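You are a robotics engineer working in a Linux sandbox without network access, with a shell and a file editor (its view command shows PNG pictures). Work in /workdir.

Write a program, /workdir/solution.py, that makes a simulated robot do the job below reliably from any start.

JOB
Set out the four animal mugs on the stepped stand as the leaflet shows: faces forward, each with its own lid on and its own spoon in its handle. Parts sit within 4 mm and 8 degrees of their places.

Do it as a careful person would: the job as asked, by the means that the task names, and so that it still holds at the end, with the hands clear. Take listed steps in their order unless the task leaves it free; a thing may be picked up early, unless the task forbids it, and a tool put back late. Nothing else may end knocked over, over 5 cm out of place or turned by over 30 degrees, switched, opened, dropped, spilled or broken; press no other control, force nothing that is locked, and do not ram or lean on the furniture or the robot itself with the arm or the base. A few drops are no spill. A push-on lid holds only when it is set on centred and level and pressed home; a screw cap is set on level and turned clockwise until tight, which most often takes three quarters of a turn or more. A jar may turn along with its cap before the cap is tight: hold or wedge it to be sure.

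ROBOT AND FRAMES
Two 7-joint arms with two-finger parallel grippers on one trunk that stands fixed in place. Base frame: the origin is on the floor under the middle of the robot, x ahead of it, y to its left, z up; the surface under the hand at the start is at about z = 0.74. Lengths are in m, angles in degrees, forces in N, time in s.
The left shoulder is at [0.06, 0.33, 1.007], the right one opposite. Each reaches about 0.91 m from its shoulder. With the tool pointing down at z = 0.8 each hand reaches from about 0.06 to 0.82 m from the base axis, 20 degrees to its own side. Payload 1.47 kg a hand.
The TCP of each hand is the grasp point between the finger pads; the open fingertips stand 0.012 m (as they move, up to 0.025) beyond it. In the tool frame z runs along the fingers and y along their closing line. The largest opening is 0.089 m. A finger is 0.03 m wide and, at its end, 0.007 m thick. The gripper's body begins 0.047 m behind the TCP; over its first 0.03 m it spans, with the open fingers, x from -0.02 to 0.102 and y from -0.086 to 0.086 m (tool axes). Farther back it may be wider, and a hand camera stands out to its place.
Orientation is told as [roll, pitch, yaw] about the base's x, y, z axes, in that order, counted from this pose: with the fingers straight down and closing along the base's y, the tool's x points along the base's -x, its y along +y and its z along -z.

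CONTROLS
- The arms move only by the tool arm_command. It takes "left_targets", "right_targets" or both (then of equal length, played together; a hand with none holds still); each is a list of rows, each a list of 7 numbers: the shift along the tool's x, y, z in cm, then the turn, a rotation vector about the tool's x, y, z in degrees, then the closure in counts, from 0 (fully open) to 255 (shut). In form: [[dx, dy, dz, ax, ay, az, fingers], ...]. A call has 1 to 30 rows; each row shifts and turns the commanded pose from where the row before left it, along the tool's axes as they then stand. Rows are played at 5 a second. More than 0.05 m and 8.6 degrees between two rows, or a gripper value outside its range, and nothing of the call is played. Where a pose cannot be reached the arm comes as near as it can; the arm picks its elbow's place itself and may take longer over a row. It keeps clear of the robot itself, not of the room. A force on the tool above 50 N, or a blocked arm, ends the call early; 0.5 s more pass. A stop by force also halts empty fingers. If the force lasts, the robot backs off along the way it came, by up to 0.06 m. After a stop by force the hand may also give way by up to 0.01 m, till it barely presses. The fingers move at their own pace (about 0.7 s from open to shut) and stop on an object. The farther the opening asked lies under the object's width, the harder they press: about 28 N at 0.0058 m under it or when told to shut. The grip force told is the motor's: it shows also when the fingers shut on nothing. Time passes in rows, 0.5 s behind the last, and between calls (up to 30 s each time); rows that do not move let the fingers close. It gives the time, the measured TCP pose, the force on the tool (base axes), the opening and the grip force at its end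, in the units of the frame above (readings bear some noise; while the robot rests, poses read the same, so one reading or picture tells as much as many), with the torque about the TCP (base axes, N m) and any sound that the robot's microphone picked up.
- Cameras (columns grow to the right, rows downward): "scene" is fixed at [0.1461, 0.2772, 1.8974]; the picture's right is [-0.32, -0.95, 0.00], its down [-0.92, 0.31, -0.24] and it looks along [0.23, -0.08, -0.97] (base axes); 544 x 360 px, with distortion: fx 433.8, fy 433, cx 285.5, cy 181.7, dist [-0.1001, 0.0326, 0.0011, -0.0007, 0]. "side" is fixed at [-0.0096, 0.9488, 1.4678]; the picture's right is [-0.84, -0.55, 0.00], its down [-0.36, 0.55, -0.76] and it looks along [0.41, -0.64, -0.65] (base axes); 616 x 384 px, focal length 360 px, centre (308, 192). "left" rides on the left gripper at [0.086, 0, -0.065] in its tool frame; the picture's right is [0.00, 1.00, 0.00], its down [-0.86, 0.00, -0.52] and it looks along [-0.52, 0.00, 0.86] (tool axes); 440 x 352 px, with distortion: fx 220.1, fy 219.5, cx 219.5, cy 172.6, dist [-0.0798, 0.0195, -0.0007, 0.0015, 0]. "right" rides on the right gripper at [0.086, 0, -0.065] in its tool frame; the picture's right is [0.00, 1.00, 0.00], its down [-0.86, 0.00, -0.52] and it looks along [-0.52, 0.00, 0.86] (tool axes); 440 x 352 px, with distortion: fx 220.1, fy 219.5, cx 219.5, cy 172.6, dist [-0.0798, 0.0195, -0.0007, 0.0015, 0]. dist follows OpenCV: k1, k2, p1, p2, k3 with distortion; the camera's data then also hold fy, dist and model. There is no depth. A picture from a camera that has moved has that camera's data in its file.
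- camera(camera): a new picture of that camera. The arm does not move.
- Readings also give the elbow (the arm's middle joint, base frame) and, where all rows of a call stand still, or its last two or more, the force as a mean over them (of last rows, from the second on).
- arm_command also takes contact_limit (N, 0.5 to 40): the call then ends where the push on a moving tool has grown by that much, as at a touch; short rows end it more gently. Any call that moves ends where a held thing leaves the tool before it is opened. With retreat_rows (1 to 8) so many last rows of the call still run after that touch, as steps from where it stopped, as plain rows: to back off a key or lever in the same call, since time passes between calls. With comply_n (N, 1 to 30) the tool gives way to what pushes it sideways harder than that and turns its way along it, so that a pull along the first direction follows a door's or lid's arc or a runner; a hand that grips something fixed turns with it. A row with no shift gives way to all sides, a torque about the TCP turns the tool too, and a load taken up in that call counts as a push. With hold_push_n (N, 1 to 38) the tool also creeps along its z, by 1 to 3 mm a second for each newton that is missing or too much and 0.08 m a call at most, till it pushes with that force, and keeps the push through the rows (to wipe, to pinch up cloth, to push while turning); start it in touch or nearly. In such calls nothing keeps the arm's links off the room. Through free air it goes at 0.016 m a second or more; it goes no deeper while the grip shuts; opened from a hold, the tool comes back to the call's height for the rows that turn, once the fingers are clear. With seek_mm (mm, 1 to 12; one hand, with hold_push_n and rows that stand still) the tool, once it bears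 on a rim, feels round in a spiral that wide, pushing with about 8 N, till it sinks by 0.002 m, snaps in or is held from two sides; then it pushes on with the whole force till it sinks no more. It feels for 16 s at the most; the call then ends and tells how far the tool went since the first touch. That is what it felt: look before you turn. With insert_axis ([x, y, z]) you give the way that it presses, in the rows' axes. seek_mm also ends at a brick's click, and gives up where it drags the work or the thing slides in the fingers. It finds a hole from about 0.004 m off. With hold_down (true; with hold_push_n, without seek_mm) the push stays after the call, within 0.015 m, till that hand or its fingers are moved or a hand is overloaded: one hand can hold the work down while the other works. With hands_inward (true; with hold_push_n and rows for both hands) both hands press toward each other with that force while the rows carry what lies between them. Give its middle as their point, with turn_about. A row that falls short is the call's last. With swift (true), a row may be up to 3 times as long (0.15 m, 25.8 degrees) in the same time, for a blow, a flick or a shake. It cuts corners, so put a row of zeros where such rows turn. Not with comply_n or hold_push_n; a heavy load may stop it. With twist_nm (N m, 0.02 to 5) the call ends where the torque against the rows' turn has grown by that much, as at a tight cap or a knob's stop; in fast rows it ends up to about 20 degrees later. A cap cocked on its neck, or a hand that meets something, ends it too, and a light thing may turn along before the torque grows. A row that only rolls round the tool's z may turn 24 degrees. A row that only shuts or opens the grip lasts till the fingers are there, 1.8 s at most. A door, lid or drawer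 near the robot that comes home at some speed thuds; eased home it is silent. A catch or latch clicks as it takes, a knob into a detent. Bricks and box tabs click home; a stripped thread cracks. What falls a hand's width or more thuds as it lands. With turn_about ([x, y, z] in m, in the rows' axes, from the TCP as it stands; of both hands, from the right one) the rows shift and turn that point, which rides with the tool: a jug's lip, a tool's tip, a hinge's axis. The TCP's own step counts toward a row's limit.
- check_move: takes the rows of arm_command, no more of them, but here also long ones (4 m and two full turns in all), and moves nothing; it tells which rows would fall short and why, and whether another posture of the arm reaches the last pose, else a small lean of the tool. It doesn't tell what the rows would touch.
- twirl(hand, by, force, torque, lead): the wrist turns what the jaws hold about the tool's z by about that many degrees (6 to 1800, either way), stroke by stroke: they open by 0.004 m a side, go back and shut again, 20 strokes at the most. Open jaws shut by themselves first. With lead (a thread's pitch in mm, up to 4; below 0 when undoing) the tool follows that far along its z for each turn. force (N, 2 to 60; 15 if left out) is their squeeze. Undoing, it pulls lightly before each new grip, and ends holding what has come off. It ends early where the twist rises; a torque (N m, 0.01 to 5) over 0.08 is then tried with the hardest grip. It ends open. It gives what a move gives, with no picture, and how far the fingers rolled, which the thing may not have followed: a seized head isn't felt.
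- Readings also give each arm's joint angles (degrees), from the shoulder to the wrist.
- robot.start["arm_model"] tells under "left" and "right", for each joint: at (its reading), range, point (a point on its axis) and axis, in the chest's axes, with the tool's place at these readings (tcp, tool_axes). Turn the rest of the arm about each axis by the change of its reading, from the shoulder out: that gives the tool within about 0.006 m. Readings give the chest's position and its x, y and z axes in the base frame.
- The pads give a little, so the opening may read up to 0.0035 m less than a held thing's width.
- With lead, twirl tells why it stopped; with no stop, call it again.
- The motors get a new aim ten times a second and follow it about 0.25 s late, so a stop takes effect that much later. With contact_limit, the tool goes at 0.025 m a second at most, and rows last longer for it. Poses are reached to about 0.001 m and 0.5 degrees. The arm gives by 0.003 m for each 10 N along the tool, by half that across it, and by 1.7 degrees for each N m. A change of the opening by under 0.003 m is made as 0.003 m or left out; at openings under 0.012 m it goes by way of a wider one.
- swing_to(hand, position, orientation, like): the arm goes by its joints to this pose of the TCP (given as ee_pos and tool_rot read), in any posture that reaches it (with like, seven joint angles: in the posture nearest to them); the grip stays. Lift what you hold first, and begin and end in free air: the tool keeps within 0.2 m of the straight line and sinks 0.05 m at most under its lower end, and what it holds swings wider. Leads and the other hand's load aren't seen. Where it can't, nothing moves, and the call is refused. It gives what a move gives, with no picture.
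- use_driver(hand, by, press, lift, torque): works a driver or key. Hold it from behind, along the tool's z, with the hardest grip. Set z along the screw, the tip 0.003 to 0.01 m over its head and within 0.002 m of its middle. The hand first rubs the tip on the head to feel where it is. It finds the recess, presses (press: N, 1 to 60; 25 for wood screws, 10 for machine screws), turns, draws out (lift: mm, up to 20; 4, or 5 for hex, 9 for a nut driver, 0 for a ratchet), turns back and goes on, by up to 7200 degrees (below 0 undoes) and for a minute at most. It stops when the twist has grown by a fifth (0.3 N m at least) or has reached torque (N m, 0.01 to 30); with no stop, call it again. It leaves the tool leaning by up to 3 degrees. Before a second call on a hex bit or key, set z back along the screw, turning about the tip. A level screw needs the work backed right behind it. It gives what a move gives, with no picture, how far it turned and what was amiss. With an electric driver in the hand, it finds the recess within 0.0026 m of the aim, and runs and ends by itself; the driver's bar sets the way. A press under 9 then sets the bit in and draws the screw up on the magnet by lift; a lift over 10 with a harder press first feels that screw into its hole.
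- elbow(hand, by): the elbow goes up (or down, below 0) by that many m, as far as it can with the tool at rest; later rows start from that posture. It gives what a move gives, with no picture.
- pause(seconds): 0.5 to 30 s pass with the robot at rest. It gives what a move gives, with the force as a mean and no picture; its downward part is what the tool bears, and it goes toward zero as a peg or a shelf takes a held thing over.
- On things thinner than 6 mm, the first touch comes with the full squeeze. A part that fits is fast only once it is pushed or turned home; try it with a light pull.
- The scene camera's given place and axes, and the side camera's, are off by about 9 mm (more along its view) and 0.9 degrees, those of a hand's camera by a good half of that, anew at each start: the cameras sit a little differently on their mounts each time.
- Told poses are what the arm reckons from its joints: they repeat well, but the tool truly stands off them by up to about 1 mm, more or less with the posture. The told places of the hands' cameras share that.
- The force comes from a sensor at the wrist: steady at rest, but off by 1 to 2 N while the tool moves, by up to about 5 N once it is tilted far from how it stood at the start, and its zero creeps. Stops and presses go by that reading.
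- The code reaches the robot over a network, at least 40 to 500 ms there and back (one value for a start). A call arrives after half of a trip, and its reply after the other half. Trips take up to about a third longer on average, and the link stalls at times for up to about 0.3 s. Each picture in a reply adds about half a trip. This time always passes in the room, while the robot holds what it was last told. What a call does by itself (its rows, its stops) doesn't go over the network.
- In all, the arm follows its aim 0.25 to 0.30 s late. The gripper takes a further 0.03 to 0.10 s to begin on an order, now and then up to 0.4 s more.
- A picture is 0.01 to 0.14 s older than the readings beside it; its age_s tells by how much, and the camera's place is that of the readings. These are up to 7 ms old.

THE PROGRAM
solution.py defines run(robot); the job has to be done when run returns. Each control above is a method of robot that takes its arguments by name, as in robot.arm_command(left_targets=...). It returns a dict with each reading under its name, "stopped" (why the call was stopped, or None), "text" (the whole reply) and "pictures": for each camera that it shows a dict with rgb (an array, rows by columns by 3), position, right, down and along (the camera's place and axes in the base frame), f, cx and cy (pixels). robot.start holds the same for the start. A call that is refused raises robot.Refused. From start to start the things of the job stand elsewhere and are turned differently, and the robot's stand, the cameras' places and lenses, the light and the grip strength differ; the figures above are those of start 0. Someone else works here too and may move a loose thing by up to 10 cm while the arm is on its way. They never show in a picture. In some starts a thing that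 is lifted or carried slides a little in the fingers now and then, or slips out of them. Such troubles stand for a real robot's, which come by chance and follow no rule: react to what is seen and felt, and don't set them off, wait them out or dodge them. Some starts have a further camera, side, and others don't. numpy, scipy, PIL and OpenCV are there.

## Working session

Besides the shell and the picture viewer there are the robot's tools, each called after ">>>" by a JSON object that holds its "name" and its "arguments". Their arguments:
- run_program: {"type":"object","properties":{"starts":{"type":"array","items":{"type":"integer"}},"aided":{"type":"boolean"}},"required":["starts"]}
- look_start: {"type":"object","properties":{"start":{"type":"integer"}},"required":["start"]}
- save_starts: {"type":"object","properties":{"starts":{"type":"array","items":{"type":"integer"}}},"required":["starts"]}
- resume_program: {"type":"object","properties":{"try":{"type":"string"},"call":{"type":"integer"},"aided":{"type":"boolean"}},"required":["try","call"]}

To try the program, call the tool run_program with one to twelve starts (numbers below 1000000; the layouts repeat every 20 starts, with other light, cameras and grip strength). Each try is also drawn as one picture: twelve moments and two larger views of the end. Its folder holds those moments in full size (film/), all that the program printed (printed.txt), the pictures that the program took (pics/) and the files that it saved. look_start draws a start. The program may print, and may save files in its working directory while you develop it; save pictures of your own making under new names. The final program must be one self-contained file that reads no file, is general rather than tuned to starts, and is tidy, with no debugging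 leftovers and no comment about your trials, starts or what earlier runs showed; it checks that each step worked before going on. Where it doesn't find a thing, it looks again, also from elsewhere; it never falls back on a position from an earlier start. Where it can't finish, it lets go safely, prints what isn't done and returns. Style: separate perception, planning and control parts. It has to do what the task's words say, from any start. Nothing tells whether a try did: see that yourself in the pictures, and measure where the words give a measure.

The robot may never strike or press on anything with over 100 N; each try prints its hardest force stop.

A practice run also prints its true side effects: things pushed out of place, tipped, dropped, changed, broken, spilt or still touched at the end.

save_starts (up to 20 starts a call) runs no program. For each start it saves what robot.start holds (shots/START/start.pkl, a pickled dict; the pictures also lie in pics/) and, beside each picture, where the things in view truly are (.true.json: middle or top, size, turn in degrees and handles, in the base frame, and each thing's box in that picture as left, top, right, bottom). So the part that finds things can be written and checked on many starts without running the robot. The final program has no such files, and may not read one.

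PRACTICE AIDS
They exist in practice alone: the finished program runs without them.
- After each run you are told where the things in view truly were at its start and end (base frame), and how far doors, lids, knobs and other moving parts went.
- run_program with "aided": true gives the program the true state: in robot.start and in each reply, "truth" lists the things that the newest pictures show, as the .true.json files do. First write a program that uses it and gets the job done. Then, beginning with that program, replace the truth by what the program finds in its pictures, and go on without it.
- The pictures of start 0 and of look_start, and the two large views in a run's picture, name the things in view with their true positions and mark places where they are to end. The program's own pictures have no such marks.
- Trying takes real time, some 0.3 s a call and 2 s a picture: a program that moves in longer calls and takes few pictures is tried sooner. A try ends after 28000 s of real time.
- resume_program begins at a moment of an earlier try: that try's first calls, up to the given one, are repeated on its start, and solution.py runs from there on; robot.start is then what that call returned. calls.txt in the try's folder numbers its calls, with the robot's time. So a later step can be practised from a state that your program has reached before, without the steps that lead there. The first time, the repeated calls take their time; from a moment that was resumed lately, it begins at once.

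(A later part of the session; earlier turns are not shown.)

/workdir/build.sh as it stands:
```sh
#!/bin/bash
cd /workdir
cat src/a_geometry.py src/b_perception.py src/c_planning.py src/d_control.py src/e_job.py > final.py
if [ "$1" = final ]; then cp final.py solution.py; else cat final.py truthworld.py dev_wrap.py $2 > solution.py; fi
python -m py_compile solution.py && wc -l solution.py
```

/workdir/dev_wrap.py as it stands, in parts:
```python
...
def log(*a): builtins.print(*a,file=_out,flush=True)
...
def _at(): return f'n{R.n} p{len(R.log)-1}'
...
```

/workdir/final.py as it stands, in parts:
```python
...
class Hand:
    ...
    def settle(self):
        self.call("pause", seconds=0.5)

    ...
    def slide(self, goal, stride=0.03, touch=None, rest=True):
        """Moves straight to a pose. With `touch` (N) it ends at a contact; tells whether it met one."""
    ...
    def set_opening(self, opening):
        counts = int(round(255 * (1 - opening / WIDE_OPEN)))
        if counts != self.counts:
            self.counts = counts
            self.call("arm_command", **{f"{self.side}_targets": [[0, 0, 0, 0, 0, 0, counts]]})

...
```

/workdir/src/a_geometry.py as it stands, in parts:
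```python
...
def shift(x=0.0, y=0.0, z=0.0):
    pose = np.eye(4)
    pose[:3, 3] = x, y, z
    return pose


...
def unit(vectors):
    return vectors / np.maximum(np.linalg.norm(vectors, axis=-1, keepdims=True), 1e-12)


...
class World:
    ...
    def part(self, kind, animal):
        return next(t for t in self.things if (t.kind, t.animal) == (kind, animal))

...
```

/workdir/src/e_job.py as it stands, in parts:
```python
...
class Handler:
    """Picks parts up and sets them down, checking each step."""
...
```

```bash
cd /workdir && cat src/c_planning.py src/d_control.py
```

```text
# =============================================================================
# Planning
# =============================================================================

class Arm:
    """Kinematics of one arm, solved with the upper arm's roll held at zero."""

    def __init__(self, model, chest):
        self.zero = np.radians(model["at"])
        self.limits = np.radians(model["range"]) + np.array([6, -6]) * DEG
        self.limits[3, 0] = 32 * DEG  # the elbow stays bent, so that short moves stay precise
        self.points = np.array(model["point"]) + chest
        self.axes = unit(np.array(model["axis"], float))
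        self.cross = np.array([np.cross(np.eye(3), axis) for axis in self.axes])
        self.tool = shift(*(np.array(model["tcp"]) + chest))
        self.tool[:3, :3] = Rotation.from_matrix(np.array(model["tool_axes"]).T).as_matrix()
        self.shoulder = self.points[0]
        self.sense = np.sign(self.axes[0, 2])

    def forward(self, joints):
        """Tool poses, and each joint's point and axis, for rows of joint angles."""
        moved = np.tile(np.eye(4), (len(joints), 1, 1))
        points, axes = [], []
        for j, (point, axis, cross) in enumerate(zip(self.points, self.axes, self.cross)):
            points.append(carry(moved, point))
            axes.append(moved[:, :3, :3] @ axis)
            angle = (joints[:, j] - self.zero[j])[:, None, None]
            step = np.tile(np.eye(4), (len(joints), 1, 1))
            step[:, :3, :3] += np.sin(angle) * cross + (1 - np.cos(angle)) * (cross @ cross)
            step[:, :3, 3] = point - step[:, :3, :3] @ point
            moved = moved @ step
        return moved @ self.tool, np.stack(points, 1), np.stack(axes, 1)

    def solve(self, poses, seed=None):
        """Joint angles for a stack of tool poses, and which of them are within reach."""
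        joints = np.zeros((len(poses), 7))
        if seed is None:
            wrist = carry(poses, np.array([0, 0, -0.247])) - self.shoulder
            bearing = np.arctan2(wrist[:, 1], wrist[:, 0])
            yaw = np.arctan2(-poses[:, 0, 1], poses[:, 1, 1])
            joints[:] = 0, 0.2, 0, 1.9, 0, 1.1, 0
            joints[:, 0] = self.sense * bearing
            joints[:, 6] = self.sense * wrap(np.pi - yaw + bearing)
        else:
            joints[:] = seed
        miss = np.ones(len(poses))
        busy = np.arange(len(poses))
        for _ in range(25):
            tool, points, axes = self.forward(joints[busy])
            error = np.c_[poses[busy, :3, 3] - tool[:, :3, 3],
                          0.3 * rotvec_of(poses[busy] @ inverse(tool))]
            miss[busy] = np.linalg.norm(error, axis=1)
            rates = np.concatenate([np.cross(axes, tool[:, None, :3, 3] - points), 0.3 * axes], 2)
            rates[:, 2] = 0
            normal = rates.transpose(0, 2, 1) @ rates + 1e-4 * np.eye(6)
            step = (rates @ np.linalg.solve(normal, error[..., None]))[..., 0]
            joints[busy] += step / np.maximum(1, np.abs(step).max(1, keepdims=True) / 0.4)
            busy = busy[miss[busy] > 1e-4]
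            if not len(busy):
                break
        if seed is None:
            joints[:, 6] = wrap(joints[:, 6])
        return joints, (miss < 5e-4) & self.allows(joints)

    def allows(self, joints):
        within = ((joints > self.limits[:, 0]) & (joints < self.limits[:, 1])).all(1)
        unfolded = (joints[:, 3] < 166 * DEG) & (joints[:, 5] > 8 * DEG) & (np.abs(joints[:, 4]) < 95 * DEG)
        return within & unfolded


def hand_points(opening):
    """Points on the hand in the tool frame: the fingers and the bulk behind them."""
    fingers = [finger_points(opening, side) for side in (-1, 1)]
    palm = grid((-0.03, 0, 0.03), (-0.04, -0.02, 0, 0.02, 0.04), (-0.06,))
    camera = grid((0.045, 0.064, 0.083, 0.102), (-0.024, -0.008, 0.008, 0.024), (-0.047, -0.09))
    wrist = [circle(0, 0, z, 0.055, 10) for z in (-0.09, -0.12, -0.16, -0.2, -0.25)]
    return np.vstack([*fingers, palm, camera, *wrist])


def solid_points(kind):
    """Points on the outside of a part, in its frame."""
    points = []
    for frame, half, rounding in SOLIDS[kind]:
        around = circle(0, 0, 0, 1, 16 if half[0] > 0.02 else 8)
        around[:, :2] = np.sign(np.round(around[:, :2], 6)) * (half[:2] - rounding) + around[:, :2] * rounding
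        levels = np.linspace(-half[2], half[2], 2 + int(half[2] / 0.012))
        points += [carry(frame, around + z * UP) for z in levels]
    return np.vstack(points)


@dataclass(frozen=True)
class Handling:
    """How a kind of part is handled."""
    width: float  # between the pads
    opening: float  # of the fingers on the way in and out
    draw: float  # straight way up that frees the fingers from it, or it from its holder
    insert: float  # straight way down into its seat
    stand_off: float  # above the grasp, where the hand looks before it goes in
    hover: float  # above the goal, where it looks before it sets the part down


HANDLING = {"mug": Handling(0.073, WIDE_OPEN, 0.04, 0.012, 0.08, 0.03),
            "lid": Handling(0.017, 0.040, 0.03, 0.014, 0.07, 0.045),
            "spoon": Handling(0.0063, 0.028, 0.038, 0.057, 0.06, 0.078),
            "lying spoon": Handling(0.022, 0.036, 0.03, 0.038, 0.07, 0.05)}


@dataclass(eq=False)
class Grasp:
    tool: np.ndarray  # the tool's pose in the part's frame
    cost: float


def grasps_of(kind):
    """The ways to take a part: a spot on it is brought to a spot on the pads."""
    def grasp(height, yaw, lean, pad, cost):
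        tool = shift(z=height) @ turn(z=yaw * DEG) @ turn(y=lean * DEG) @ FINGERS_DOWN @ shift(*-np.array(pad))
        return Grasp(tool, cost + abs(lean) / 12)

    tip = tip_reach(HANDLING[kind].width)
    leans = (0, -12, 12, -24, 24, -36, 36)
    if kind == "mug":
        return [grasp(0.060, yaw + side, lean, (0, 0, 0), 0.5 * (side == 0) + abs(yaw) / 60)
                for yaw in range(-50, 51, 10) for side in (180, 0) for lean in leans]
    if kind == "lid":
        return [grasp(0.030, yaw + side, lean, (lean / 6000, 0, tip - 0.008), abs(yaw) / 12)
                for yaw in (0, -12, 12) for side in (180, 0) for lean in leans]
    if kind == "lying spoon":  # by the edges of its bowl, with the lowest corners of the pads
        return [Grasp(shift(y=0.036) @ g.tool, g.cost / 3) for yaw in (90, 270) for lean in leans + (-45, 45)
                for g in [grasp(0.0038, yaw, lean, (-0.0128 * np.sign(lean), 0, tip - 0.0024), 0)]]
    hiding = 20  # from this lean on, the fingers hide the hole from the camera
    return [grasp(0.095, side, lean, (0, 0, tip - 0.012), 0.3 * (side == 180) + 1.5 * (lean > hiding))
            for side in (180, 0) for lean in leans + (-6, 6, -18, 18, -30, 30, -44, 44)]


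@dataclass
class Transfer:
    side: str
    grasp: Grasp
    goal: np.ndarray
    cost: float


def look_pose(target, yaw, elevation, distance, pitch=0.0):
    """The tool pose whose camera sees the target along yaw and down by elevation; pitch lifts the fingers."""
    camera = turn(z=yaw) @ turn(y=elevation + CAMERA_TILT - 90 * DEG) @ FINGERS_DOWN @ CAMERA_ON_TOOL
    camera[:3, 3] = target
    return camera @ shift(z=-distance) @ turn(x=-pitch) @ inverse(CAMERA_ON_TOOL)


def tool_pose(x, y, z, yaw, lean=0):
    """A tool pose with the fingers down or leaning toward the camera; the angles are in degrees."""
    return upright(x, y, z, yaw * DEG) @ turn(y=lean * DEG) @ FINGERS_DOWN


# Where each hand waits while the other works, and from where it overlooks the table, high above all on it.
PARKING = {"left": tool_pose(0.22, 0.68, 1.13, 200), "right": tool_pose(0.22, -0.66, 1.13, 150)}
OVERVIEWS = {
    "right": [tool_pose(0.30, -0.08, 1.18, 0, 3), tool_pose(0.42, 0.05, 1.18, -90, 6),
              tool_pose(0.55, -0.22, 1.2, 180, 26), tool_pose(0.50, 0.02, 1.2, 180, 26)],
    "left": [tool_pose(0.30, 0.26, 1.18, 20, 3), tool_pose(0.30, 0.58, 1.18, 5, 3),
             tool_pose(0.55, 0.64, 1.2, 180, 26), tool_pose(0.55, 0.40, 1.2, 180, 26),
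             tool_pose(0.50, 0.15, 1.2, 180, 26), tool_pose(0.42, -0.05, 1.18, 130, 26)],
}


@dataclass
class Sight:
    """A wish for a view; see look_pose. `slack` is the play in yaw, and the subject does not count as in the way."""
    target: np.ndarray
    yaw: float
    elevation: float
    distance: float
    pitch: float = 0.0
    slack: float = 40 * DEG
    subject: tuple = None


class Planner:
    TRAVEL_GAP = 0.022
    GRASP_GAP = 0.003

    def __init__(self, world, arms):
        self.world, self.arms = world, arms

    def rate(self, side, part, grasps, pose, rise):
        """What each grasp costs with the part at a pose and up to `rise` above it; inf if it is no good."""
        arm = self.arms[side]
        tools = pose @ np.array([g.tool for g in grasps])
        low, good = arm.solve(tools)
        high, reached = arm.solve(shift(z=rise) @ tools, low)
        good &= reached
        cost = np.full(len(grasps), np.inf)
        if good.any():
            handling, others = HANDLING[part.kind], self.world.known([part])
            gap, lowest = 1.0, 0.005 * (part.kind == "lying spoon")  # the fingers all but touch what it lies on
            for opening, heights in ((handling.opening, np.linspace(lowest, rise, 3)), (handling.width, (lowest,))):
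                for z in heights:
                    gap = np.minimum(gap, clearance(carry(shift(z=z) @ tools[good], hand_points(opening)), others))
            stretch = np.maximum(0, 1 - np.minimum(low, high)[good, 3] / (62 * DEG))
            wound = np.maximum(0, np.abs(low[good, 6]) / (150 * DEG) - 1)
            cramped = np.maximum(0, 1 - gap / 0.015)
            cost[good] = np.where(gap > self.GRASP_GAP, 6 * stretch + 15 * wound + 5 * cramped ** 2, np.inf)
        return cost

    def rate_pick(self, side, part, grasps, pose):
        return self.rate(side, part, grasps, pose, self.draw_of(part.kind, pose))

    def rate_place(self, side, part, grasps, pose):
        return self.rate(side, part, grasps, pose, max(HANDLING[part.kind].insert, HANDLING[part.kind].draw))

    @staticmethod
    def draw_of(kind, pose):
        """How far a part is lifted straight up; a spoon sits deeper in a handle than in the block."""
        seated = kind == "spoon" and pose[2, 3] > TABLE + LOW_STEP
        return HANDLING[kind].insert if seated else HANDLING[kind].draw

    def above(self, side, tool, least, wish):
        """A pose `wish` above the tool's; at the arm's limit, one that is lower or nearer the shoulder."""
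        arm = self.arms[side]
        inward = unit((arm.shoulder - tool[:3, 3]) * (1, 1, 0))
        steps = grid(np.linspace(max(wish, least), least, 4), (0, 0.25, 0.5, -0.25))
        poses = np.array([shift(*(z * UP + k * (z - least) * inward)) @ tool for z, k in steps])
        good = arm.solve(poses)[1]
        return poses[np.argmax(good)] if good.any() else poses[-1]

    def transfer(self, part, goals, handicaps):
        """The best way to bring a part to one of the goals, or else to a spot from where that can be done."""
        grasps = grasps_of(part.kind)
        own = np.array([g.cost for g in grasps])
        picks = {s: own + self.rate_pick(s, part, grasps, part.pose) for s in self.arms}
        places = {s: np.array([self.rate_place(s, part, grasps, goal) for goal in goals]) for s in self.arms}
        options = [Transfer(s, grasps[np.argmin(costs)], goal, costs.min() + handicaps[s])
                   for s in self.arms for goal, costs in zip(goals, picks[s] + places[s])]
        best = min(options, key=lambda option: option.cost)
        if not np.isfinite(best.cost):
            best = self.relay(part, grasps, picks, {s: own + places[s].min(0) for s in self.arms}) or best
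        if not np.isfinite(best.cost):
            raise Setback(f"no way to bring the {part} to its place")
        return best

    def free_spots(self, part):
        """Spots where a part can wait: empty handles for a spoon, else room amid the things on the table."""
        others = self.world.known([part])
        if part.kind == "spoon":
            return np.array([seat[:3, 3] for seat in self.world.empty_handles()]).reshape(-1, 3)
        corners = np.array([t.pose[:2, 3] for t in self.world.known() if t.kind != "arm base"], np.float32)
        outline = cv2.convexHull(corners)
        spots = grid(*(np.arange(lo, hi, 0.03) for lo, hi in zip(corners.min(0), corners.max(0))), [TABLE])
        spots = spots[[cv2.pointPolygonTest(outline, (float(x), float(y)), False) > 0 for x, y, _ in spots]]
        room = np.vstack([circle(0, 0, z, r, 12) for z in (0.012, 0.06) for r in (0.015, 0.045)])
        return spots[clearance(spots[:, None] + room, others, table=False) > 0.03]

    def relay(self, part, grasps, picks, places):
        """A transfer to a spot on the table from where one of the arms can finish."""
        spots = self.free_spots(part)
        options = []
        for first, second in itertools.product(self.arms, repeat=2):
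            ins = [i for i in np.argsort(picks[first])[:4] if np.isfinite(picks[first][i])]
            outs = [i for i in np.argsort(places[second])[:4] if np.isfinite(places[second][i])]
            if not (ins and outs):
                continue
            strain = sum(np.abs(np.linalg.norm((spots - self.arms[s].shoulder)[:, :2], axis=1) - 0.45)
                         for s in (first, second))
            easiest = spots[np.argsort(strain)[:12]]
            for spot, yaw in itertools.product(easiest[::1 + len(easiest) // 5], np.arange(6) * 60 * DEG):
                pose = upright(*spot, yaw)
                down = picks[first][ins] + self.rate_place(first, part, [grasps[i] for i in ins], pose)
                on = places[second][outs] + self.rate_pick(second, part, [grasps[i] for i in outs], pose)
                options.append(Transfer(first, grasps[ins[np.argmin(down)]], pose, down.min() + on.min()))
        return min(options, key=lambda option: option.cost, default=None)

    def viewpoints(self, sight, handicaps):
        """Arms and free poses with a clear sight of the target, the most like the wish first."""
        changes = grid(np.linspace(-sight.slack, sight.slack, 9), np.array([0, 10, 20, 30, -10]) * DEG,
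                       (0, 0.04, 0.09, 0.15))
        poses = np.array([look_pose(sight.target, sight.yaw + a, sight.elevation + e, sight.distance + d, sight.pitch)
                          for a, e, d in changes])
        good = clearance(carry(poses, hand_points(WIDE_OPEN)), self.world.known()) > 0.028
        costs = np.abs(changes) @ (1, 1.5, 6)
        if sight.subject is not None:
            eyes = (poses @ CAMERA_ON_TOOL)[:, None, None, :3, 3]
            ends = np.vstack([circle(*sight.target, 0.03, 6), sight.target])[:, None]
            lines = ends + (eyes - ends) * np.linspace(0.05, 0.8, 30)[:, None]
            blocked = (clearance(lines, self.world.known(sight.subject), table=False) < 0.002).mean(1)
            good &= blocked < 0.5
            costs += 4 * blocked
        options = [(costs[i] + handicap / 5, side, poses[i]) for side, handicap in handicaps.items()
                   for i in np.flatnonzero(good & self.arms[side].solve(poses)[1])]
        return [option[1:] for option in sorted(options, key=lambda option: option[0])]

    def route(self, side, start, joints, goal, points, without=(), stride=70 * DEG):
        """A low, clear way: straight up, swings by the joints of up to a stride each, straight down to the goal.

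        Returns the tool poses at its corners, each with the joints that it is swung to
        or None for a straight move.
        """
        arm, things = self.arms[side], self.world.known(without)
        goal_joints, reached = arm.solve(goal[None])
        if not reached[0]:
            raise Setback(f"the {side} arm cannot reach that pose")

        def gap_of(poses):
            return clearance(carry(poses, points), things).min()

        def exits(pose, seed):
            """Poses above a pose, to or from which a straight move is clear."""
            inward = unit((arm.shoulder - pose[:3, 3]) * (1, 1, 0))
            steps = grid((0, 0.02, 0.04, 0.06, 0.09, 0.12, 0.16, 0.2, 0.25, 0.3), (0, 0.3, -0.3))
            poses = np.array([shift(*(z * (UP + k * inward))) @ pose for z, k in steps])
            solved, good = arm.solve(poses, seed)
            least = min(gap_of(pose[None]) - 0.001, 0.012)
            found = {}
            for (z, _), via, angles in zip(steps[good], poses[good], solved[good]):
                if z not in found and gap_of(blend(pose, via, np.linspace(0, 1, 2 + int(z / 0.02)))) > least:
                    found[z] = z, via, angles
            return list(found.values()) or [(0.0, pose, seed)]

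        def swing(a, b):
            count = 3 + int(np.abs((b - a) * (1, 1, 1, 1, 0.4, 0.4, 0.25)).max() / 0.035)
            return arm.forward(np.linspace(a, b, count))[0]

        best = None
        pairs = itertools.product(exits(start, joints), exits(goal, goal_joints[0]))
        for out, into in sorted(pairs, key=lambda pair: pair[0][0] + pair[1][0]):
            gap = gap_of(swing(out[2], into[2]))
            if best is None or gap > best[0]:
                best = gap, [out, into]
            if gap > self.TRAVEL_GAP:
                break
        gap, (out, into) = best
        stops = [out[2], into[2]]
        if gap < self.TRAVEL_GAP:
            for lean, bend in ((-15, 115), (-35, 125)):
                between = (out[2] + into[2]) / 2
                between[1:6] = np.array([lean, 0, bend, 0, 180 + lean - bend]) * DEG
                detour = min(gap_of(swing(out[2], between)), gap_of(swing(between, into[2])))
                if detour > gap:
                    gap, stops = detour, [out[2], between, into[2]]
        if gap < 0.008:
            raise Setback(f"no clear way for the {side} hand")
        corners = [(out[1], None)] if out[0] else []
        for a, b in zip(stops, stops[1:]):
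            legs = np.linspace(a, b, 2 + int(np.abs((b - a) * (1, 1, 1, 1, 0.5, 0.5, 0.5)).max() / stride))[1:]
            corners += zip(arm.forward(legs)[0], legs)
        corners[-1] = into[1], into[2]
        return corners + ([(goal, None)] if into[0] else [])


# =============================================================================
# Control
# =============================================================================

class Hand:
    """One arm and its gripper. Rows continue from the commanded pose, so that is tracked."""

    def __init__(self, robot, side):
        self.robot, self.side = robot, side
        self.reply = robot.start
        self.aim = self.pose
        self.counts = 0
        self.parked = False

    def reading(self, name):
        return self.reply[f"{self.side}_{name}"]

    @property
    def pose(self):
        pose = shift(*self.reading("ee_pos"))
        pose[:3, :3] = Rotation.from_euler("xyz", self.reading("tool_rot"), degrees=True).as_matrix()
        return pose @ FINGERS_DOWN

    @property
    def joints(self):
        return np.radians(self.reading("joint angles"))

    @property
    def width(self):
        return self.reading("grip_width")

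    @property
    def force(self):
        return np.array(self.reply.get(f"{self.side}_mean force", self.reading("wrist_force")))

    def call(self, control, **arguments):
        try:
            self.reply = getattr(self.robot, control)(**arguments)
        except self.robot.Refused as refusal:
            raise Refusal(f"the {self.side} arm refused {control}: {refusal}") from None
        return self.reply["stopped"]

    def settle(self):
        self.call("pause", seconds=0.5)

    def rows_to(self, goal, stride):
        distance, angle = apart(self.aim, goal)
        count = int(max(distance / stride, angle / (8 * DEG))) + 1
        poses = blend(self.aim, goal, np.linspace(0, 1, count + 1))
        steps = inverse(poses[:-1]) @ poses[1:]
        return np.c_[100 * steps[:, :3, 3], np.degrees(rotvec_of(steps)), np.full(count, self.counts)].tolist()

    def slide(self, goal, stride=0.03, touch=None, rest=True):
        """Moves straight to a pose. With `touch` (N) it ends at a contact; tells whether it met one."""
        rows = self.rows_to(goal, stride) + [[0, 0, 0, 0, 0, 0, self.counts]] * (2 if rest else 0)
        limit = {"contact_limit": touch} if touch else {}
        self.parked = False
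        for first in range(0, len(rows), 30):
            stopped = self.call("arm_command", **{f"{self.side}_targets": rows[first:first + 30]}, **limit)
            if stopped:
                self.settle()
                self.aim = self.on_line(goal)
                if touch and "force" in stopped:
                    return True
                raise Setback(f"the {self.side} hand was stopped: {stopped}")
        self.arrive(goal)
        return False

    def on_line(self, goal):
        """Where the commanded pose lies after a stop: on its line, as far along as the tool got."""
        way = (goal - self.aim)[:3, 3]
        share = np.clip((self.pose - self.aim)[:3, 3] @ way / max(way @ way, 1e-9), 0, 1)
        aim = blend(self.aim, goal, [share])[0]
        distance, angle = apart(aim, self.pose)
        return aim if distance < 0.002 and angle < 1.5 * DEG else self.pose

    def arrive(self, goal):
        self.aim = goal
        distance, angle = apart(goal, self.pose)
        if distance > 0.008 or angle > 4 * DEG:
            self.settle()
            distance, angle = apart(goal, self.pose)
            if distance > 0.005 or angle > 3 * DEG:
                self.aim = self.pose
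                raise Setback(f"the {self.side} hand fell short of its pose")

    def swing(self, goal, joints):
        orientation = Rotation.from_matrix((goal @ FINGERS_DOWN)[:3, :3]).as_euler("xyz", degrees=True)
        self.parked = False
        stopped = self.call("swing_to", hand=self.side, position=goal[:3, 3].tolist(),
                            orientation=orientation.tolist(), like=np.degrees(joints).tolist())
        if stopped:
            self.settle()
            self.aim = self.pose
            raise Setback(f"the {self.side} hand was stopped: {stopped}")
        self.arrive(goal)

    def follow(self, corners):
        """Goes along a planned route and comes to rest."""
        for pose, joints in corners:
            if joints is None:
                self.slide(pose, stride=0.04, rest=False)
            else:
                self.swing(pose, joints)
        self.settle()

    def set_opening(self, opening):
        counts = int(round(255 * (1 - opening / WIDE_OPEN)))
        if counts != self.counts:
            self.counts = counts
            self.call("arm_command", **{f"{self.side}_targets": [[0, 0, 0, 0, 0, 0, counts]]})

    def picture(self):
        return self.robot.camera(camera=self.side)["pictures"][self.side]
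```

```bash
cd /workdir && cat src/e_job.py; cat dev_wrap.py dev_redo.py
```

```text
# =============================================================================
# The job
# =============================================================================

class Rig:
    """The two hands with their cameras; one works while the other waits aside."""

    def __init__(self, robot):
        self.hands = {side: Hand(robot, side) for side in ("left", "right")}
        chest = np.array(robot.start["chest position"])
        arms = {side: Arm(robot.start["arm_model"][side], chest) for side in self.hands}
        self.world = World([arm.shoulder for arm in arms.values()])
        self.planner, self.perception = Planner(self.world, arms), Perception(self.world)
        self.glare = dict.fromkeys(self.hands, 0.0)

    def handicaps(self):
        """What speaks against each hand: that it is parked, or that its pictures are washed out."""
        return {side: hand.parked + 6 * ramp(self.glare[side], 0.1, 0.3) for side, hand in self.hands.items()}

    def fly(self, hand, goal, load=None):
        points = hand_points(hand.width)
        if load:
            points = np.vstack([points, carry(inverse(hand.pose) @ load.pose, solid_points(load.kind))])
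        try:
            hand.follow(self.planner.route(hand.side, hand.aim, hand.joints, goal, points, [load]))
        except Refusal:
            hand.follow(self.planner.route(hand.side, hand.aim, hand.joints, goal, points, [load], 20 * DEG))

    def park(self, hand):
        if not hand.parked:
            self.fly(hand, PARKING[hand.side])
            hand.parked = True

    def rise(self):
        """Lifts the working hand above all that may have come near it."""
        for hand in self.hands.values():
            if not hand.parked:
                with contextlib.suppress(Setback):
                    hand.slide(self.planner.above(hand.side, hand.aim, 0, TABLE + 0.2 - hand.aim[2, 3]))

    def visit(self, hand, goal, opening=WIDE_OPEN):
        """Takes an empty hand to a pose, where it looks. The fingers are as narrow as may be on the way."""
        for other in self.hands.values():
            if other is not hand:
                self.park(other)
        if opening < hand.width:
            hand.set_opening(opening)
        self.fly(hand, goal)
        hand.set_opening(opening)
        return self.look(hand)

    def look(self, hand):
        view = View(self.perception.cameras[hand.side], hand.picture(), hand.width)
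        self.glare[hand.side] += 0.3 * (1 - view.legible.sum() / view.free.sum() - self.glare[hand.side])
        return view

    def look_at(self, sight, side=None):
        """A list with one view that is like the wished one, or with none if there is no such view."""
        handicaps = {side: 0} if side else self.handicaps()
        for side, pose in self.planner.viewpoints(sight, handicaps)[:24:6]:
            with contextlib.suppress(Setback):
                return [self.visit(self.hands[side], pose)]
        return []


class Scout:
    """Chooses where to look, until what is needed has been seen."""

    def __init__(self, rig):
        self.rig, self.world, self.perception = rig, rig.world, rig.perception
        self.faced = set()  # the lids whose front is known

    def overlook(self):
        views = []
        for side, poses in OVERVIEWS.items():
            for pose in poses:
                with contextlib.suppress(Setback):
                    views.append(self.rig.visit(self.rig.hands[side], pose))
        if not views:
            raise Setback("no hand can look over the table")
        return views

    def comb(self, views):
        """Looks at the table patch by patch, from other sides, for as long as something is missing."""
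        for yaw, x in ((45, 0.35), (200, 0.6), (-60, 0.5)):
            if not self.world.missing():
                return
            for y in (-0.25, 0.05, 0.35, 0.65):
                views += self.rig.look_at(Sight(np.array([x, y, TABLE]), yaw * DEG, 70 * DEG, 0.46))
            self.perception.find_missing(views)

    def survey(self):
        """Finds all things and calibrates the cameras on them."""
        views = self.overlook()
        self.perception.find_missing(views)
        if self.world.stand.pose is None or self.world.leaflet.pose is None:
            self.comb(views)
        if self.world.stand.pose is None:
            raise Setback("the stand is nowhere to be seen")
        spots = np.array([part.pose[:3, 3] for part in self.world.known() if part.kind in ("lid", "stand")])
        for side, target in (("left", self.world.stand.pose[:3, 3] + 0.04 * UP), ("right", spots.mean(0))):
            for yaw in (90, 180, 270, 0):
                views += self.rig.look_at(Sight(target, yaw * DEG, 60 * DEG, 0.36), side)
        self.perception.calibrate(views)
        self.perception.find_missing(views)
        self.comb(views)

    def find_again(self, thing, spot):
        """Searches for a thing that may have left its place: around a spot at first, then everywhere."""
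        def update(near):
            if thing.pose is not None and not self.perception.recognise(views, thing):
                self.forget(thing)
            self.perception.find_missing(views, near)
            for lost in self.world.missing():
                if lost.kind == "lying spoon" and (thing.kind != "block" or near is None):
                    self.perception.find_part(views, lost, near)

        self.rig.rise()
        views = []
        for yaw in (0, 90, 180, 270):
            views += self.rig.look_at(Sight(np.append(spot, TABLE + 0.06), yaw * DEG, 62 * DEG, 0.32))
            if len(views) > 1:
                update(spot)
                if not self.world.missing():
                    return
        views += self.overlook()
        update(None)
        self.comb(views)
        update(None)

    def forget(self, thing):
        for rider in self.world.riders(thing):
            self.forget(rider)
        self.faced.discard(thing)
        thing.pose = None

    def look_at_face(self, part, height, distance, pitch=0.0, behind=False):
        """Looks at the front or the back of a part."""
        yaw = yaw_of(part.pose) + (270 if behind else 90) * DEG
        subject = part, self.world.support(part, part.pose)
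        sight = Sight(part.pose[:3, 3] + height * UP, yaw, 48 * DEG, distance, pitch, 32 * DEG, subject)
        views = self.rig.look_at(sight)
        for view in views:
            self.mind_neighbours(view, part)
        return views

    def mind_neighbours(self, view, part):
        """Checks in a view that the things around a part are where they were."""
        for thing in self.world.known([part]):
            if (thing.kind in ("mug", "lid", "block") and apart(thing.pose, part.pose)[0] < 0.25
                    and self.perception.belies(view, thing)):
                raise Astray(thing)

    def study_lid(self, lid):
        """Tells a lid's front from its back by the marks on its ears."""
        marks = {False: [], True: []}
        for distance, behind in itertools.product((0.12, 0.17), marks):
            for view in self.look_at_face(lid, 0.02, distance, 20 * DEG, behind):
                if not self.perception.measure([view], lid):
                    raise Astray(lid)
                marks[behind] += mark_strengths(view, lid, self.world.known())
            front, back = (np.mean(strengths or UNSEEN_MARKS) for strengths in marks.values())
            if all(marks.values()) and abs(front - back) > 0.3:
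                break
        if not any(marks.values()):
            raise Setback(f"the ears of the {lid} are not in sight")
        if back > front:
            lid.pose = lid.pose @ turn(z=np.pi)
        self.faced.add(lid)

    def study_spoon(self, spoon):
        """Sees a spoon and its holder from the side that the hand's own view does not show."""
        holder = self.world.support(spoon, spoon.pose)
        for behind in (False, True):
            views = self.look_at_face(spoon, 0.06, 0.22, behind=behind)
            if views and not self.perception.recognise(views, holder):
                raise Astray(holder)
            if self.perception.shows(views, spoon):
                return
        raise Astray(spoon)

    def study(self, part):
        """Takes the views that a part needs before it is picked up."""
        if part.kind == "lid" and part not in self.faced:
            self.study_lid(part)
        elif part.kind == "spoon":
            self.study_spoon(part)
        elif part.kind in ("lying spoon", "block") and part.pose is not None:
            views = self.look_at_face(part, 0.01, 0.2) + self.look_at_face(part, 0.01, 0.2, behind=True)
            if not self.perception.measure(views, part):
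                raise Astray(part)

    def confirm(self, view, part):
        """Checks in a hand's view from above that a part is where it is believed to be, and measures it."""
        if part.kind != "spoon" and not self.perception.measure(
                [view], part, UNTURNED if part.kind == "lid" else STANDING):
            raise Astray(part)
        self.mind_neighbours(view, part)

    def verify(self, hand, part):
        """Measures a part that a hand has just set down; where it seems off, with a second view."""
        if part.kind == "lying spoon" and tilt_of(part.pose) > 45 * DEG:
            lying, part = part, self.world.part("spoon", part.animal)
            part.pose, lying.pose = lying.pose @ LAID, None
        if "spoon" in part.kind:
            self.study(part)
            return
        views = [self.rig.look(hand)] if part.kind == "mug" else self.look_at_face(part, 0.02, 0.2, 10 * DEG)
        if not self.perception.measure(views, part) or self.world.misfit(part) > NEAT:
            views += self.look_at_face(part, 0.03, 0.2, 10 * DEG, behind=part.kind == "lid")
            if not self.perception.measure(views, part):
                raise Astray(part)

    def review(self):
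        """Looks the display over from the front and the back; gives the parts that neither view shows."""
        stand = self.world.stand
        if stand.pose is None:
            raise Setback("the stand is nowhere to be seen")
        views = [view for yaw in (90, 270) for view in self.rig.look_at(
            Sight(stand.pose[:3, 3] + 0.09 * UP, yaw_of(stand.pose) + yaw * DEG, 55 * DEG, 0.3))]
        return [part for part in self.world.parts
                if part.pose is not None and not any(self.perception.shows([view], part) for view in views)]


class Handler:
    """Picks parts up and sets them down, checking each step."""
    PROBES = (0, 0.003, -0.003, 0.0055, -0.0055)  # along the line of sight, where a held spoon's tip is unsure

    def __init__(self, rig, scout):
        self.rig, self.scout = rig, scout
        self.world, self.planner, self.perception = rig.world, rig.planner, rig.perception
        self.grip = None  # the held part's pose in the tool frame
        self.tries = collections.Counter()  # how often each hand has gone for each part

    def move(self, part, goals):
        """Brings a part to one of the goals, or to a spot on the way there."""
        handicaps = {side: handicap + self.tries[part, side] ** 2 / 2 for side, handicap in self.rig.handicaps().items()}
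        transfer = self.planner.transfer(part, goals, handicaps)
        hand = self.rig.hands[transfer.side]
        self.tries[part, hand.side] += 1
        self.reach_for(hand, part, transfer.grasp.tool)
        origin = part.pose
        try:
            self.lift(hand, part)
            self.set_down(hand, part, transfer.goal)
        except Exception:
            self.put_back(hand, part, origin)
            raise
        self.let_go(hand, part)
        self.scout.verify(hand, part)

    def reach_for(self, hand, part, grasp):
        """Brings the open fingers around a part, with a look before and after the way down."""
        handling, draw = HANDLING[part.kind], self.planner.draw_of(part.kind, part.pose)
        stand_off = self.planner.above(hand.side, part.pose @ grasp, draw, handling.stand_off)
        self.scout.confirm(self.rig.visit(hand, stand_off, handling.opening), part)
        hand.slide(shift(z=draw) @ part.pose @ grasp, rest=False)
        try:
            touched = hand.slide(part.pose @ grasp, touch=5)
            self.scout.confirm(self.rig.look(hand), part)
            distance, angle = apart(hand.aim, part.pose @ grasp)
            if touched or distance > 0.003 or angle > 6 * DEG:
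                raise Setback(f"the fingers did not come around the {part}")
        except Setback:
            self.withdraw(hand, part)
            raise

    def holds(self, hand, part):
        return abs(hand.width - HANDLING[part.kind].width) < 0.0035

    def lift(self, hand, part):
        self.grip = inverse(hand.pose) @ part.pose
        hand.set_opening(0)
        if not self.holds(hand, part):
            raise Astray(part)
        hand.slide(shift(z=self.planner.draw_of(part.kind, part.pose)) @ hand.aim, stride=0.015)

    def watch(self, hand, part):
        """Checks that a part is still held, and measures how."""
        part.pose = hand.pose @ self.grip
        if not self.holds(hand, part):
            raise Astray(part)
        view = self.rig.look(hand)
        self.perception.measure_held(view, part, hand.pose)
        self.grip = inverse(hand.pose) @ part.pose
        return view

    def set_down(self, hand, part, goal):
        """Carries a held part to a goal and lowers it until it is felt and seen to sit there."""
        handling, base = HANDLING[part.kind], self.world.support(part, goal)
        part.pose = hand.pose @ self.grip
        hover = self.planner.above(hand.side, goal @ inverse(self.grip), handling.insert, handling.hover)
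        self.rig.fly(hand, hover, part)
        for probe in self.PROBES if "spoon" in part.kind else (0, 0, 0):
            view = self.watch(hand, part)
            if base is not None:
                goal = self.seat_on(view, base, part, goal)
            aim = shift(*(probe * np.cross(hand.aim[:3, 1], UP))) @ goal @ inverse(part.pose) @ hand.aim
            hand.slide(shift(z=handling.insert) @ aim)
            touched = hand.slide(shift(z=-0.012) @ aim, stride=0.003, touch=2.5)
            self.watch(hand, part)
            if touched and self.sits(part, goal):
                if "spoon" in part.kind:
                    part.pose = goal
                else:
                    part.pose = upright(*part.pose[:2, 3], goal[2, 3], yaw_of(part.pose))
                return
            hand.slide(shift(z=(aim - hand.aim)[2, 3] + handling.insert) @ hand.aim, stride=0.015, rest=False)
            hand.slide(hover)
        raise Setback(f"the {part} does not go into its seat")

    def seat_on(self, view, base, part, goal):
        """The goal on a base, as the view from above it shows the base."""
        seat = inverse(base.pose) @ goal
        if base.kind != "stand":
            self.perception.measure([view], base, SIDEWAYS if part.kind == "spoon" else UNTURNED)
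        if self.perception.belies(view, base):
            raise Astray(base)
        return base.pose @ seat

    @staticmethod
    def sits(part, goal):
        if "spoon" in part.kind:
            return -0.006 < part.pose[2, 3] - goal[2, 3] < 0.012
        error = inverse(goal) @ part.pose
        return np.hypot(*error[:2, 3]) < 0.002 and abs(error[2, 3]) < 0.0035 and abs(yaw_of(error)) < 3 * DEG

    def put_back(self, hand, part, origin):
        """After a setback, returns the part to where it came from, or else lowers it onto what is below."""
        hand.settle()
        if self.holds(hand, part):
            try:
                self.set_down(hand, part, origin)
                self.let_go(hand, part)
                return
            except Setback:
                if self.holds(hand, part):
                    with contextlib.suppress(Setback):
                        hand.slide(shift(z=TABLE - hand.aim[2, 3]) @ hand.aim, stride=0.004, touch=2.5)
        part.pose = origin
        self.scout.faced.discard(part)
        self.let_go(hand, part)
        raise Astray(part, hand.pose)

    def let_go(self, hand, part):
        hand.set_opening(HANDLING[part.kind].opening)
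        self.withdraw(hand, part)

    def withdraw(self, hand, part):
        handling = HANDLING[part.kind]
        hand.slide(shift(z=handling.draw) @ hand.aim, rest=False)
        hand.slide(self.planner.above(hand.side, hand.aim, 0, handling.stand_off - handling.draw))


class Job:
    """Sets the parts out in the leaflet's order, and puts right what has gone wrong."""
    ATTEMPTS = 6
    PASSABLE = 0.9  # the share of the tolerance that will do where a part does not come out neater

    def __init__(self, robot):
        self.rig = Rig(robot)
        self.world, self.scout = self.rig.world, Scout(self.rig)
        self.handler = Handler(self.rig, self.scout)
        self.homes = {}  # from where each part was first taken
        self.troubles = {}  # what last went wrong with each part

    def in_place(self, part, share=1.0):
        """Whether a part has been seen in its place, within a share of the tolerance."""
        return self.world.misfit(part) < share and (part.kind != "lid" or part in self.scout.faced)

    def set_out(self, part, share):
        """Works on a part until it is in its place; the first attempts aim at a share of the tolerance."""
        for attempt in range(self.ATTEMPTS):
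            base = self.world.base_of(part)
            ready = base.pose is not None if part.kind == "mug" else self.in_place(base)
            if not ready or part in self.world.missing() or self.in_place(
                    part, share if attempt < 3 else self.PASSABLE):
                return
            try:
                if part.pose is None:
                    self.put_aside(self.world.part("lying spoon", part.animal))
                    continue
                for rider in self.world.riders(part)[::-1]:
                    self.put_aside(rider)
                self.scout.study(part)
                if not self.in_place(part, share):
                    self.homes.setdefault(part, part.pose)
                    self.handler.move(part, [self.world.goal_of(part)])
            except Astray as astray:
                self.scout.find_again(astray.thing, astray.spot)
            except Setback as setback:
                self.troubles[part] = setback

    def put_aside(self, part):
        """Returns a lid to where it came from, or stands a spoon in the block."""
        self.scout.study(part)
        if part.kind == "lid":
            goals = [self.homes[part]]
        elif part.kind == "spoon":
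            goals = self.world.empty_sockets()
        else:
            self.scout.study(self.world.block)
            goals = [seat @ turn(z=yaw * DEG) @ inverse(LAID)
                     for seat in self.world.empty_sockets()[:2] for yaw in range(0, 360, 30)]
        if not goals:
            raise Setback("the block is nowhere to be seen")
        self.handler.move(part, goals)

    def run(self):
        self.scout.survey()
        for share in (NEAT, self.PASSABLE, self.PASSABLE):
            for part in self.world.parts:
                self.set_out(part, share)
            for part in self.scout.review():
                if part.pose is not None:
                    self.scout.find_again(part, part.pose[:2, 3])
            if all(self.in_place(part) for part in self.world.parts):
                return

    def finish(self):
        for hand in self.rig.hands.values():
            with contextlib.suppress(Setback):
                self.rig.park(hand)
        undone = [part for part in self.world.parts if not self.in_place(part)]
        for part in undone:
            reason = "not found" if part in self.world.missing() else self.troubles.get(part, "not set out")
            print(f"Not in place: the {part} ({reason})")
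        if not undone:
            print("All parts are in their places.")


def run(robot):
    job = Job(robot)
    try:
        job.run()
    except Exception as trouble:
        print(f"Cannot go on: {trouble}")
    job.finish()


# ---------------- development logging (not part of the final program) ----------------
import pickle, sys, time, traceback, builtins
np.set_printoptions(precision=1,suppress=True,linewidth=200)
_out=open('dev.txt','w')
def log(*a): builtins.print(*a,file=_out,flush=True)
def print(*a): builtins.print(*a); log('PRINT',*a)
def _six(T): return np.r_[1000*T[:3,3],np.degrees(rotvec_of(T))]
def _stack():
    f=sys._getframe(2); names=[]; part=None
    while f:
        n=f.f_code.co_name
        if n in('overlook','comb','survey','find_again','study_lid','study_spoon','review','reach_for','watch','set_down','put_back','move','set_out','verify','lift'): names.append(n)
        if n=='set_out': part=f.f_locals.get('part')
        f=f.f_back
    return (str(part).replace(' ','_')+':' if part else '')+'/'.join(n for n in names[::-1] if n!='set_out')
class Rec:
    def __init__(s,robot):
        s.robot=robot; s.start=robot.start; s.Refused=robot.Refused; s.log=[]; s.truth={}; s.last=robot.start; s.n=0; s.note(robot.start); s.job=None; s.fresh=[]
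    def note(s,r):
        for t in r.get('truth',[]) or []: s.truth[t['name']]=t
    def __getattr__(s,name):
        def f(**k):
            try: r=getattr(s.robot,name)(**k)
            except s.Refused as e: s.n+=1; log('  REFUSED',s.n,_stack(),str(e)[:150]); raise
            s.n+=1; s.note(r)
            if name=='camera':
                pic=dict(r['pictures'][k['camera']]); pic['rgb']=cv2.imencode('.png',pic['rgb'])[1]; s.fresh=[t['name'] for t in r.get('truth',[]) or []]
                s.log.append(dict(tag=_stack(),side=k['camera'],pic=pic,truth=dict(s.truth),fresh=s.fresh,call=s.n,read={a:b for a,b in s.last.items() if a not in('pictures','text','truth','arm_model')},
                    aim=s.job.rig.hands[k['camera']].aim,belief={(t.kind,t.animal):t.pose for t in s.job.world.things},mounts={a:(c.mount,c.wood,c.calibrated) for a,c in s.job.rig.perception.cameras.items()}))
            else:
                s.last=r
                if r['stopped'] and not ('as much as was asked' in r['stopped'] and 'set_down' in _stack()): log('  STOP',s.n,_stack(),r['stopped'][:200])
            return r
        return f
    def err(s,thing):
        if thing.kind=='lying spoon' and thing.pose is not None:
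            ts=[t for n,t in s.truth.items() if NAMES.get(n)==('spoon',thing.animal)]
            return f"dc{1000*(carry(thing.pose@LAID,np.array([0,0,.055]))-ts[0]['centre'])} yaw{yaw_of(thing.pose)/DEG:.0f}/{ts[0]['yaw']} tilt{ts[0]['tilt']}" if ts else ''
        ts=[t for n,t in s.truth.items() if NAMES.get(n)==(thing.kind,thing.animal)]
        if not ts or thing.pose is None: return ''
        P=thing.pose
        if thing.kind=='spoon': P=P@shift(z=.055); P=upright(P[0,3],P[1,3],P[2,3]-.055,yaw_of(P))
        e=_six(inverse(truth_pose(ts[0]))@P); return f"err{e[[0,1,2,5]]}"+(f" TILT{ts[0]['tilt']}" if ts[0]['tilt']>2 else '')+('' if ts[0]['name'] in s.fresh else ' (old)')
R=None
def _wrap(cls,name,after):
    orig=getattr(cls,name)
    def f(self,*a,**k):
        pre=[x.pose if isinstance(x,Thing) else None for x in a]
        try: r=orig(self,*a,**k)
        except Setback as e:
            if name in('move','study','survey'): log(f'  SETBACK {name} n{R.n} p{len(R.log)-1}:',e)
            raise
        after(self,r,pre,*a,**k); return r
    setattr(cls,name,f)
_m=[0]
def _refine(self,r,pre,*a,**k): _m[0]=r
_wrap(Perception,'refine',_refine)
def _at(): return f'n{R.n} p{len(R.log)-1}'
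_wrap(Perception,'measure',lambda s,r,pre,views,t,doubts=None: log(f"  {_at()} measure {t} {'ok' if r else 'FAIL'} m{_m[0]:.2f} d{_six(inverse(pre[1])@t.pose)[[0,1,5]]} {R.err(t)}"))
_wrap(Perception,'belies',lambda s,r,pre,view,t: r and log(f'  {_at()} BELIES {t} FAIL m{s.match([view],t,0.003):.2f} {R.err(t)}'))
def _shows(s,r,pre,views,t):
    if views and sys._getframe(2).f_code.co_name not in('measure','<genexpr>','find_spoons') or 'review' in _stack(): log(f"  {_at()} shows {t} {'ok' if r else 'FAIL'} m{s.match(views,t,0.003):.2f}"+(f" g{glaze_share(views,t,s.world.known()):.2f}" if t.animal else '')+f" {R.err(t)}"+(' review' if 'review' in _stack() else ''))
_wrap(Perception,'shows',_shows)
_ms=mark_strengths
def mark_strengths(*a):
    r=_ms(*a); log(f"  {_at()} marks {a[1]}",[round(float(x),2) for x in r]); return r
_choose=Perception.choose
def _choose2(s,views,t,peaks,*a,**k):
    r=_choose(s,views,t,peaks,*a,**k); log(f"  {_at()} choose {t}",sorted([round(float(p[0]),2) for p in peaks])[::-1][:3],f"m{s.match(best_views(views,t,5),t):.2f}" if r else 'none'); return r
Perception.choose=_choose2
_wrap(Perception,'measure_held',lambda s,r,pre,view,t,tool: log(f"  {_at()} held {t} m{s.match([view],t):.2f} d{_six(inverse(pre[1])@t.pose)} togoal{_six(inverse(s.world.goal_of(t))@t.pose) if t.kind in PART_KINDS else ''} {R.err(t)}"))
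_wrap(Perception,'find_missing',lambda s,r,pre,views,around=None: log(f"  {_at()} find_missing({len(views)}) still missing:",[str(t) for t in s.world.missing() if t.kind!='lying spoon']))
_wrap(Planner,'transfer',lambda s,r,pre,part,goal,h: log(f"{part} {r.side} grasp{np.round(Rotation.from_matrix((r.grasp.tool@FINGERS_DOWN)[:3,:3]).as_euler('xyz',degrees=True))} cost{r.cost:.1f}"+('' if any(r.goal is g for g in goal) else ' RELAY'),'t',R.last['t']))
def _survey(s,r,pre):
    log('survey',_at(),'glare',{k:round(float(v),2) for k,v in s.rig.glare.items()},[_six(c.mount) for c in s.perception.cameras.values()])
    log('   ',' | '.join(f"{t} {R.err(t).replace(' (old)','')}" for t in s.world.things if R.err(t)))
_wrap(Scout,'survey',_survey)
_wrap(Scout,'study',lambda *a: None)
_wrap(Scout,'find_again',lambda s,r,pre,t,spot: log(f"  {_at()} FIND_AGAIN {t}",'NOT FOUND' if t.pose is None else f"d{_six(inverse(pre[0])@t.pose)} {R.err(t)}"))
_wrap(Handler,'move',lambda s,r,pre,t,goal: log(f"  {_at()} placed {t}"+(f" togoal{_six(inverse(s.world.goal_of(t))@t.pose)[[0,1,2,5]]}" if t.kind in PART_KINDS else '')))
_wrap(Rig,'look_at',lambda s,r,pre,*a: r or log(f'  {_at()} NOVIEW',_stack()))
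_init=Job.__init__
def _init2(self,robot): _init(self,robot); robot.job=self
Job.__init__=_init2
_run=run
_jr=Job.run
def _jr2(self):
    try: _jr(self)
    except Exception: log(traceback.format_exc()); raise
Job.run=_jr2
def run(robot):
    global R
    R=Rec(robot); t0=time.process_time()
    try: _run(R)
    except Exception: print(traceback.format_exc())
    log('end',_at(),'t',R.last['t'],'cpu',round(time.process_time()-t0))
    if R.truth:
        P=truth_poses(R.truth.values()); w=World([])
        for t in w.things: t.pose=P.get((t.kind,t.animal))
        log('TRUE',' | '.join(f"{t} {_six(inverse(w.goal_of(t))@t.pose)[[0,1,2,5]]}" for t in w.parts))
    pickle.dump((robot.start,R.log),open('log.pkl','wb'))

# dev test: first round aims the frog mug 7 mm off, so that the second has to clear it and set it anew; one lid goes by a relay
_ring=RINGS['frog']; _goal=World.goal_of; _off=[0.007]
def _goal2(self,part):
    g=_goal(self,part)
    return g@shift(x=_off[0]) if (part.kind,part.animal)==('mug','frog') else g
World.goal_of=_goal2
_rev=Scout.review
def _rev2(self): _off[0]=0; return _rev(self)
Scout.review=_rev2
_tr=Planner.transfer; _did=set()
def _tr2(self,part,goal,h):
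    if (part.kind,part.animal) in (('mug','fox'),('lid','koala'),('spoon','bunny')) and part not in _did:
        _did.add(part); grasps=grasps_of(part.kind); own=np.array([g.cost for g in grasps]); t0=time.process_time()
        r=self.relay(part,grasps,{s: own+self.rate_pick(s,part,grasps,part.pose) for s in self.arms},{s: own+self.rate_place(s,part,grasps,goal) for s in self.arms})
        log('RELAY',part,r.side,r.goal[:3,3]*1000,r.cost,time.process_time()-t0); return r
    return _tr(self,part,goal,h)
Planner.transfer=_tr2
```

```bash
cd /workdir && cat > dev_drop.py <<'EOF'

# dev test: every spoon is let fall once on its way, so that the recovery of a lying spoon is exercised
_dropped=set(); _sd=Handler.set_down
def _sd2(self,hand,part,goal):
    if part.kind=='spoon' and part not in _dropped and part.animal in ('frog','koala','fox'):
        _dropped.add(part)
        a=hand.aim; way=unit((goal[:3,3]-a[:3,3])*(1,1,0))
        with contextlib.suppress(Setback):
            hand.slide(shift(z=0.01)@a)
            hand.slide(shift(*(0.06*way))@hand.aim)
        log('DROP',part,_at())
        hand.set_opening(0.03); hand.settle(); hand.set_opening(0)
    return _sd(self,hand,part,goal)
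Handler.set_down=_sd2
EOF
./build.sh dev dev_drop.py; cat odd.py
```

```text
1995 solution.py
import sys,re,glob
import numpy as np
def nums(l,key):
    m=re.search(key+r'\[([^\]]*)\]',l); return np.array(m.group(1).split(),float) if m else None
for d in sorted(sum([glob.glob('runs/'+p+'*') for p in sys.argv[1:]],[])):
    print('==',d); last=None
    for l in open(d+'/dev.txt'):
        l=l.rstrip(); show=False
        if re.search('FAIL|STOP|SETBACK|FIND|NOVIEW|REFUSED|RELAY|Traceback|Error|still missing: \\[.+\\]',l): show=True
        if 'shows' in l and 'review' in l: continue
        e=nums(l,'err'); dd=nums(l,' d')
        if e is not None and l.startswith('  n'):
            yaw=abs((e[3]+90)%180-90) if 'lid' in l else abs(e[3])
            if np.hypot(e[0],e[1])>(3.6 if 'spoon' in l else 2.6) or yaw>(4 if 'lid' in l else 3) or abs(e[2])>5: show=True
        if ' held ' in l and dd is not None and (np.abs(dd[:3]).max()>12 or np.abs(dd[3:]).max()>8): show=True
        if ' marks ' in l:
            v=eval(l[l.index('['):])
            if not v or 0.4<np.mean(v)<0.75: show=True
        if l.startswith('TRUE'):
            bad=[]
            for t in l[5:].split(' | '):
                e=nums(t,' ')
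                if np.linalg.norm(e[:3])>2.4 or abs(e[3])>3: bad.append(t)
            print('  TRUE worst:',bad); continue
        if l.startswith('survey'):
            g=[float(x) for x in re.findall(r"': ([\d.]+)",l)]
            if max(g)>0.03: print('  glare',g)
        if l.startswith('PRINT') and ('Not in' in l or 'Cannot' in l or 'Cannot' in l): show=True
        key=re.sub(r'n\d+ p\d+','',l)
        if show and key!=last: print(re.sub(r'\s+',' ',l)[:190]); last=key
```

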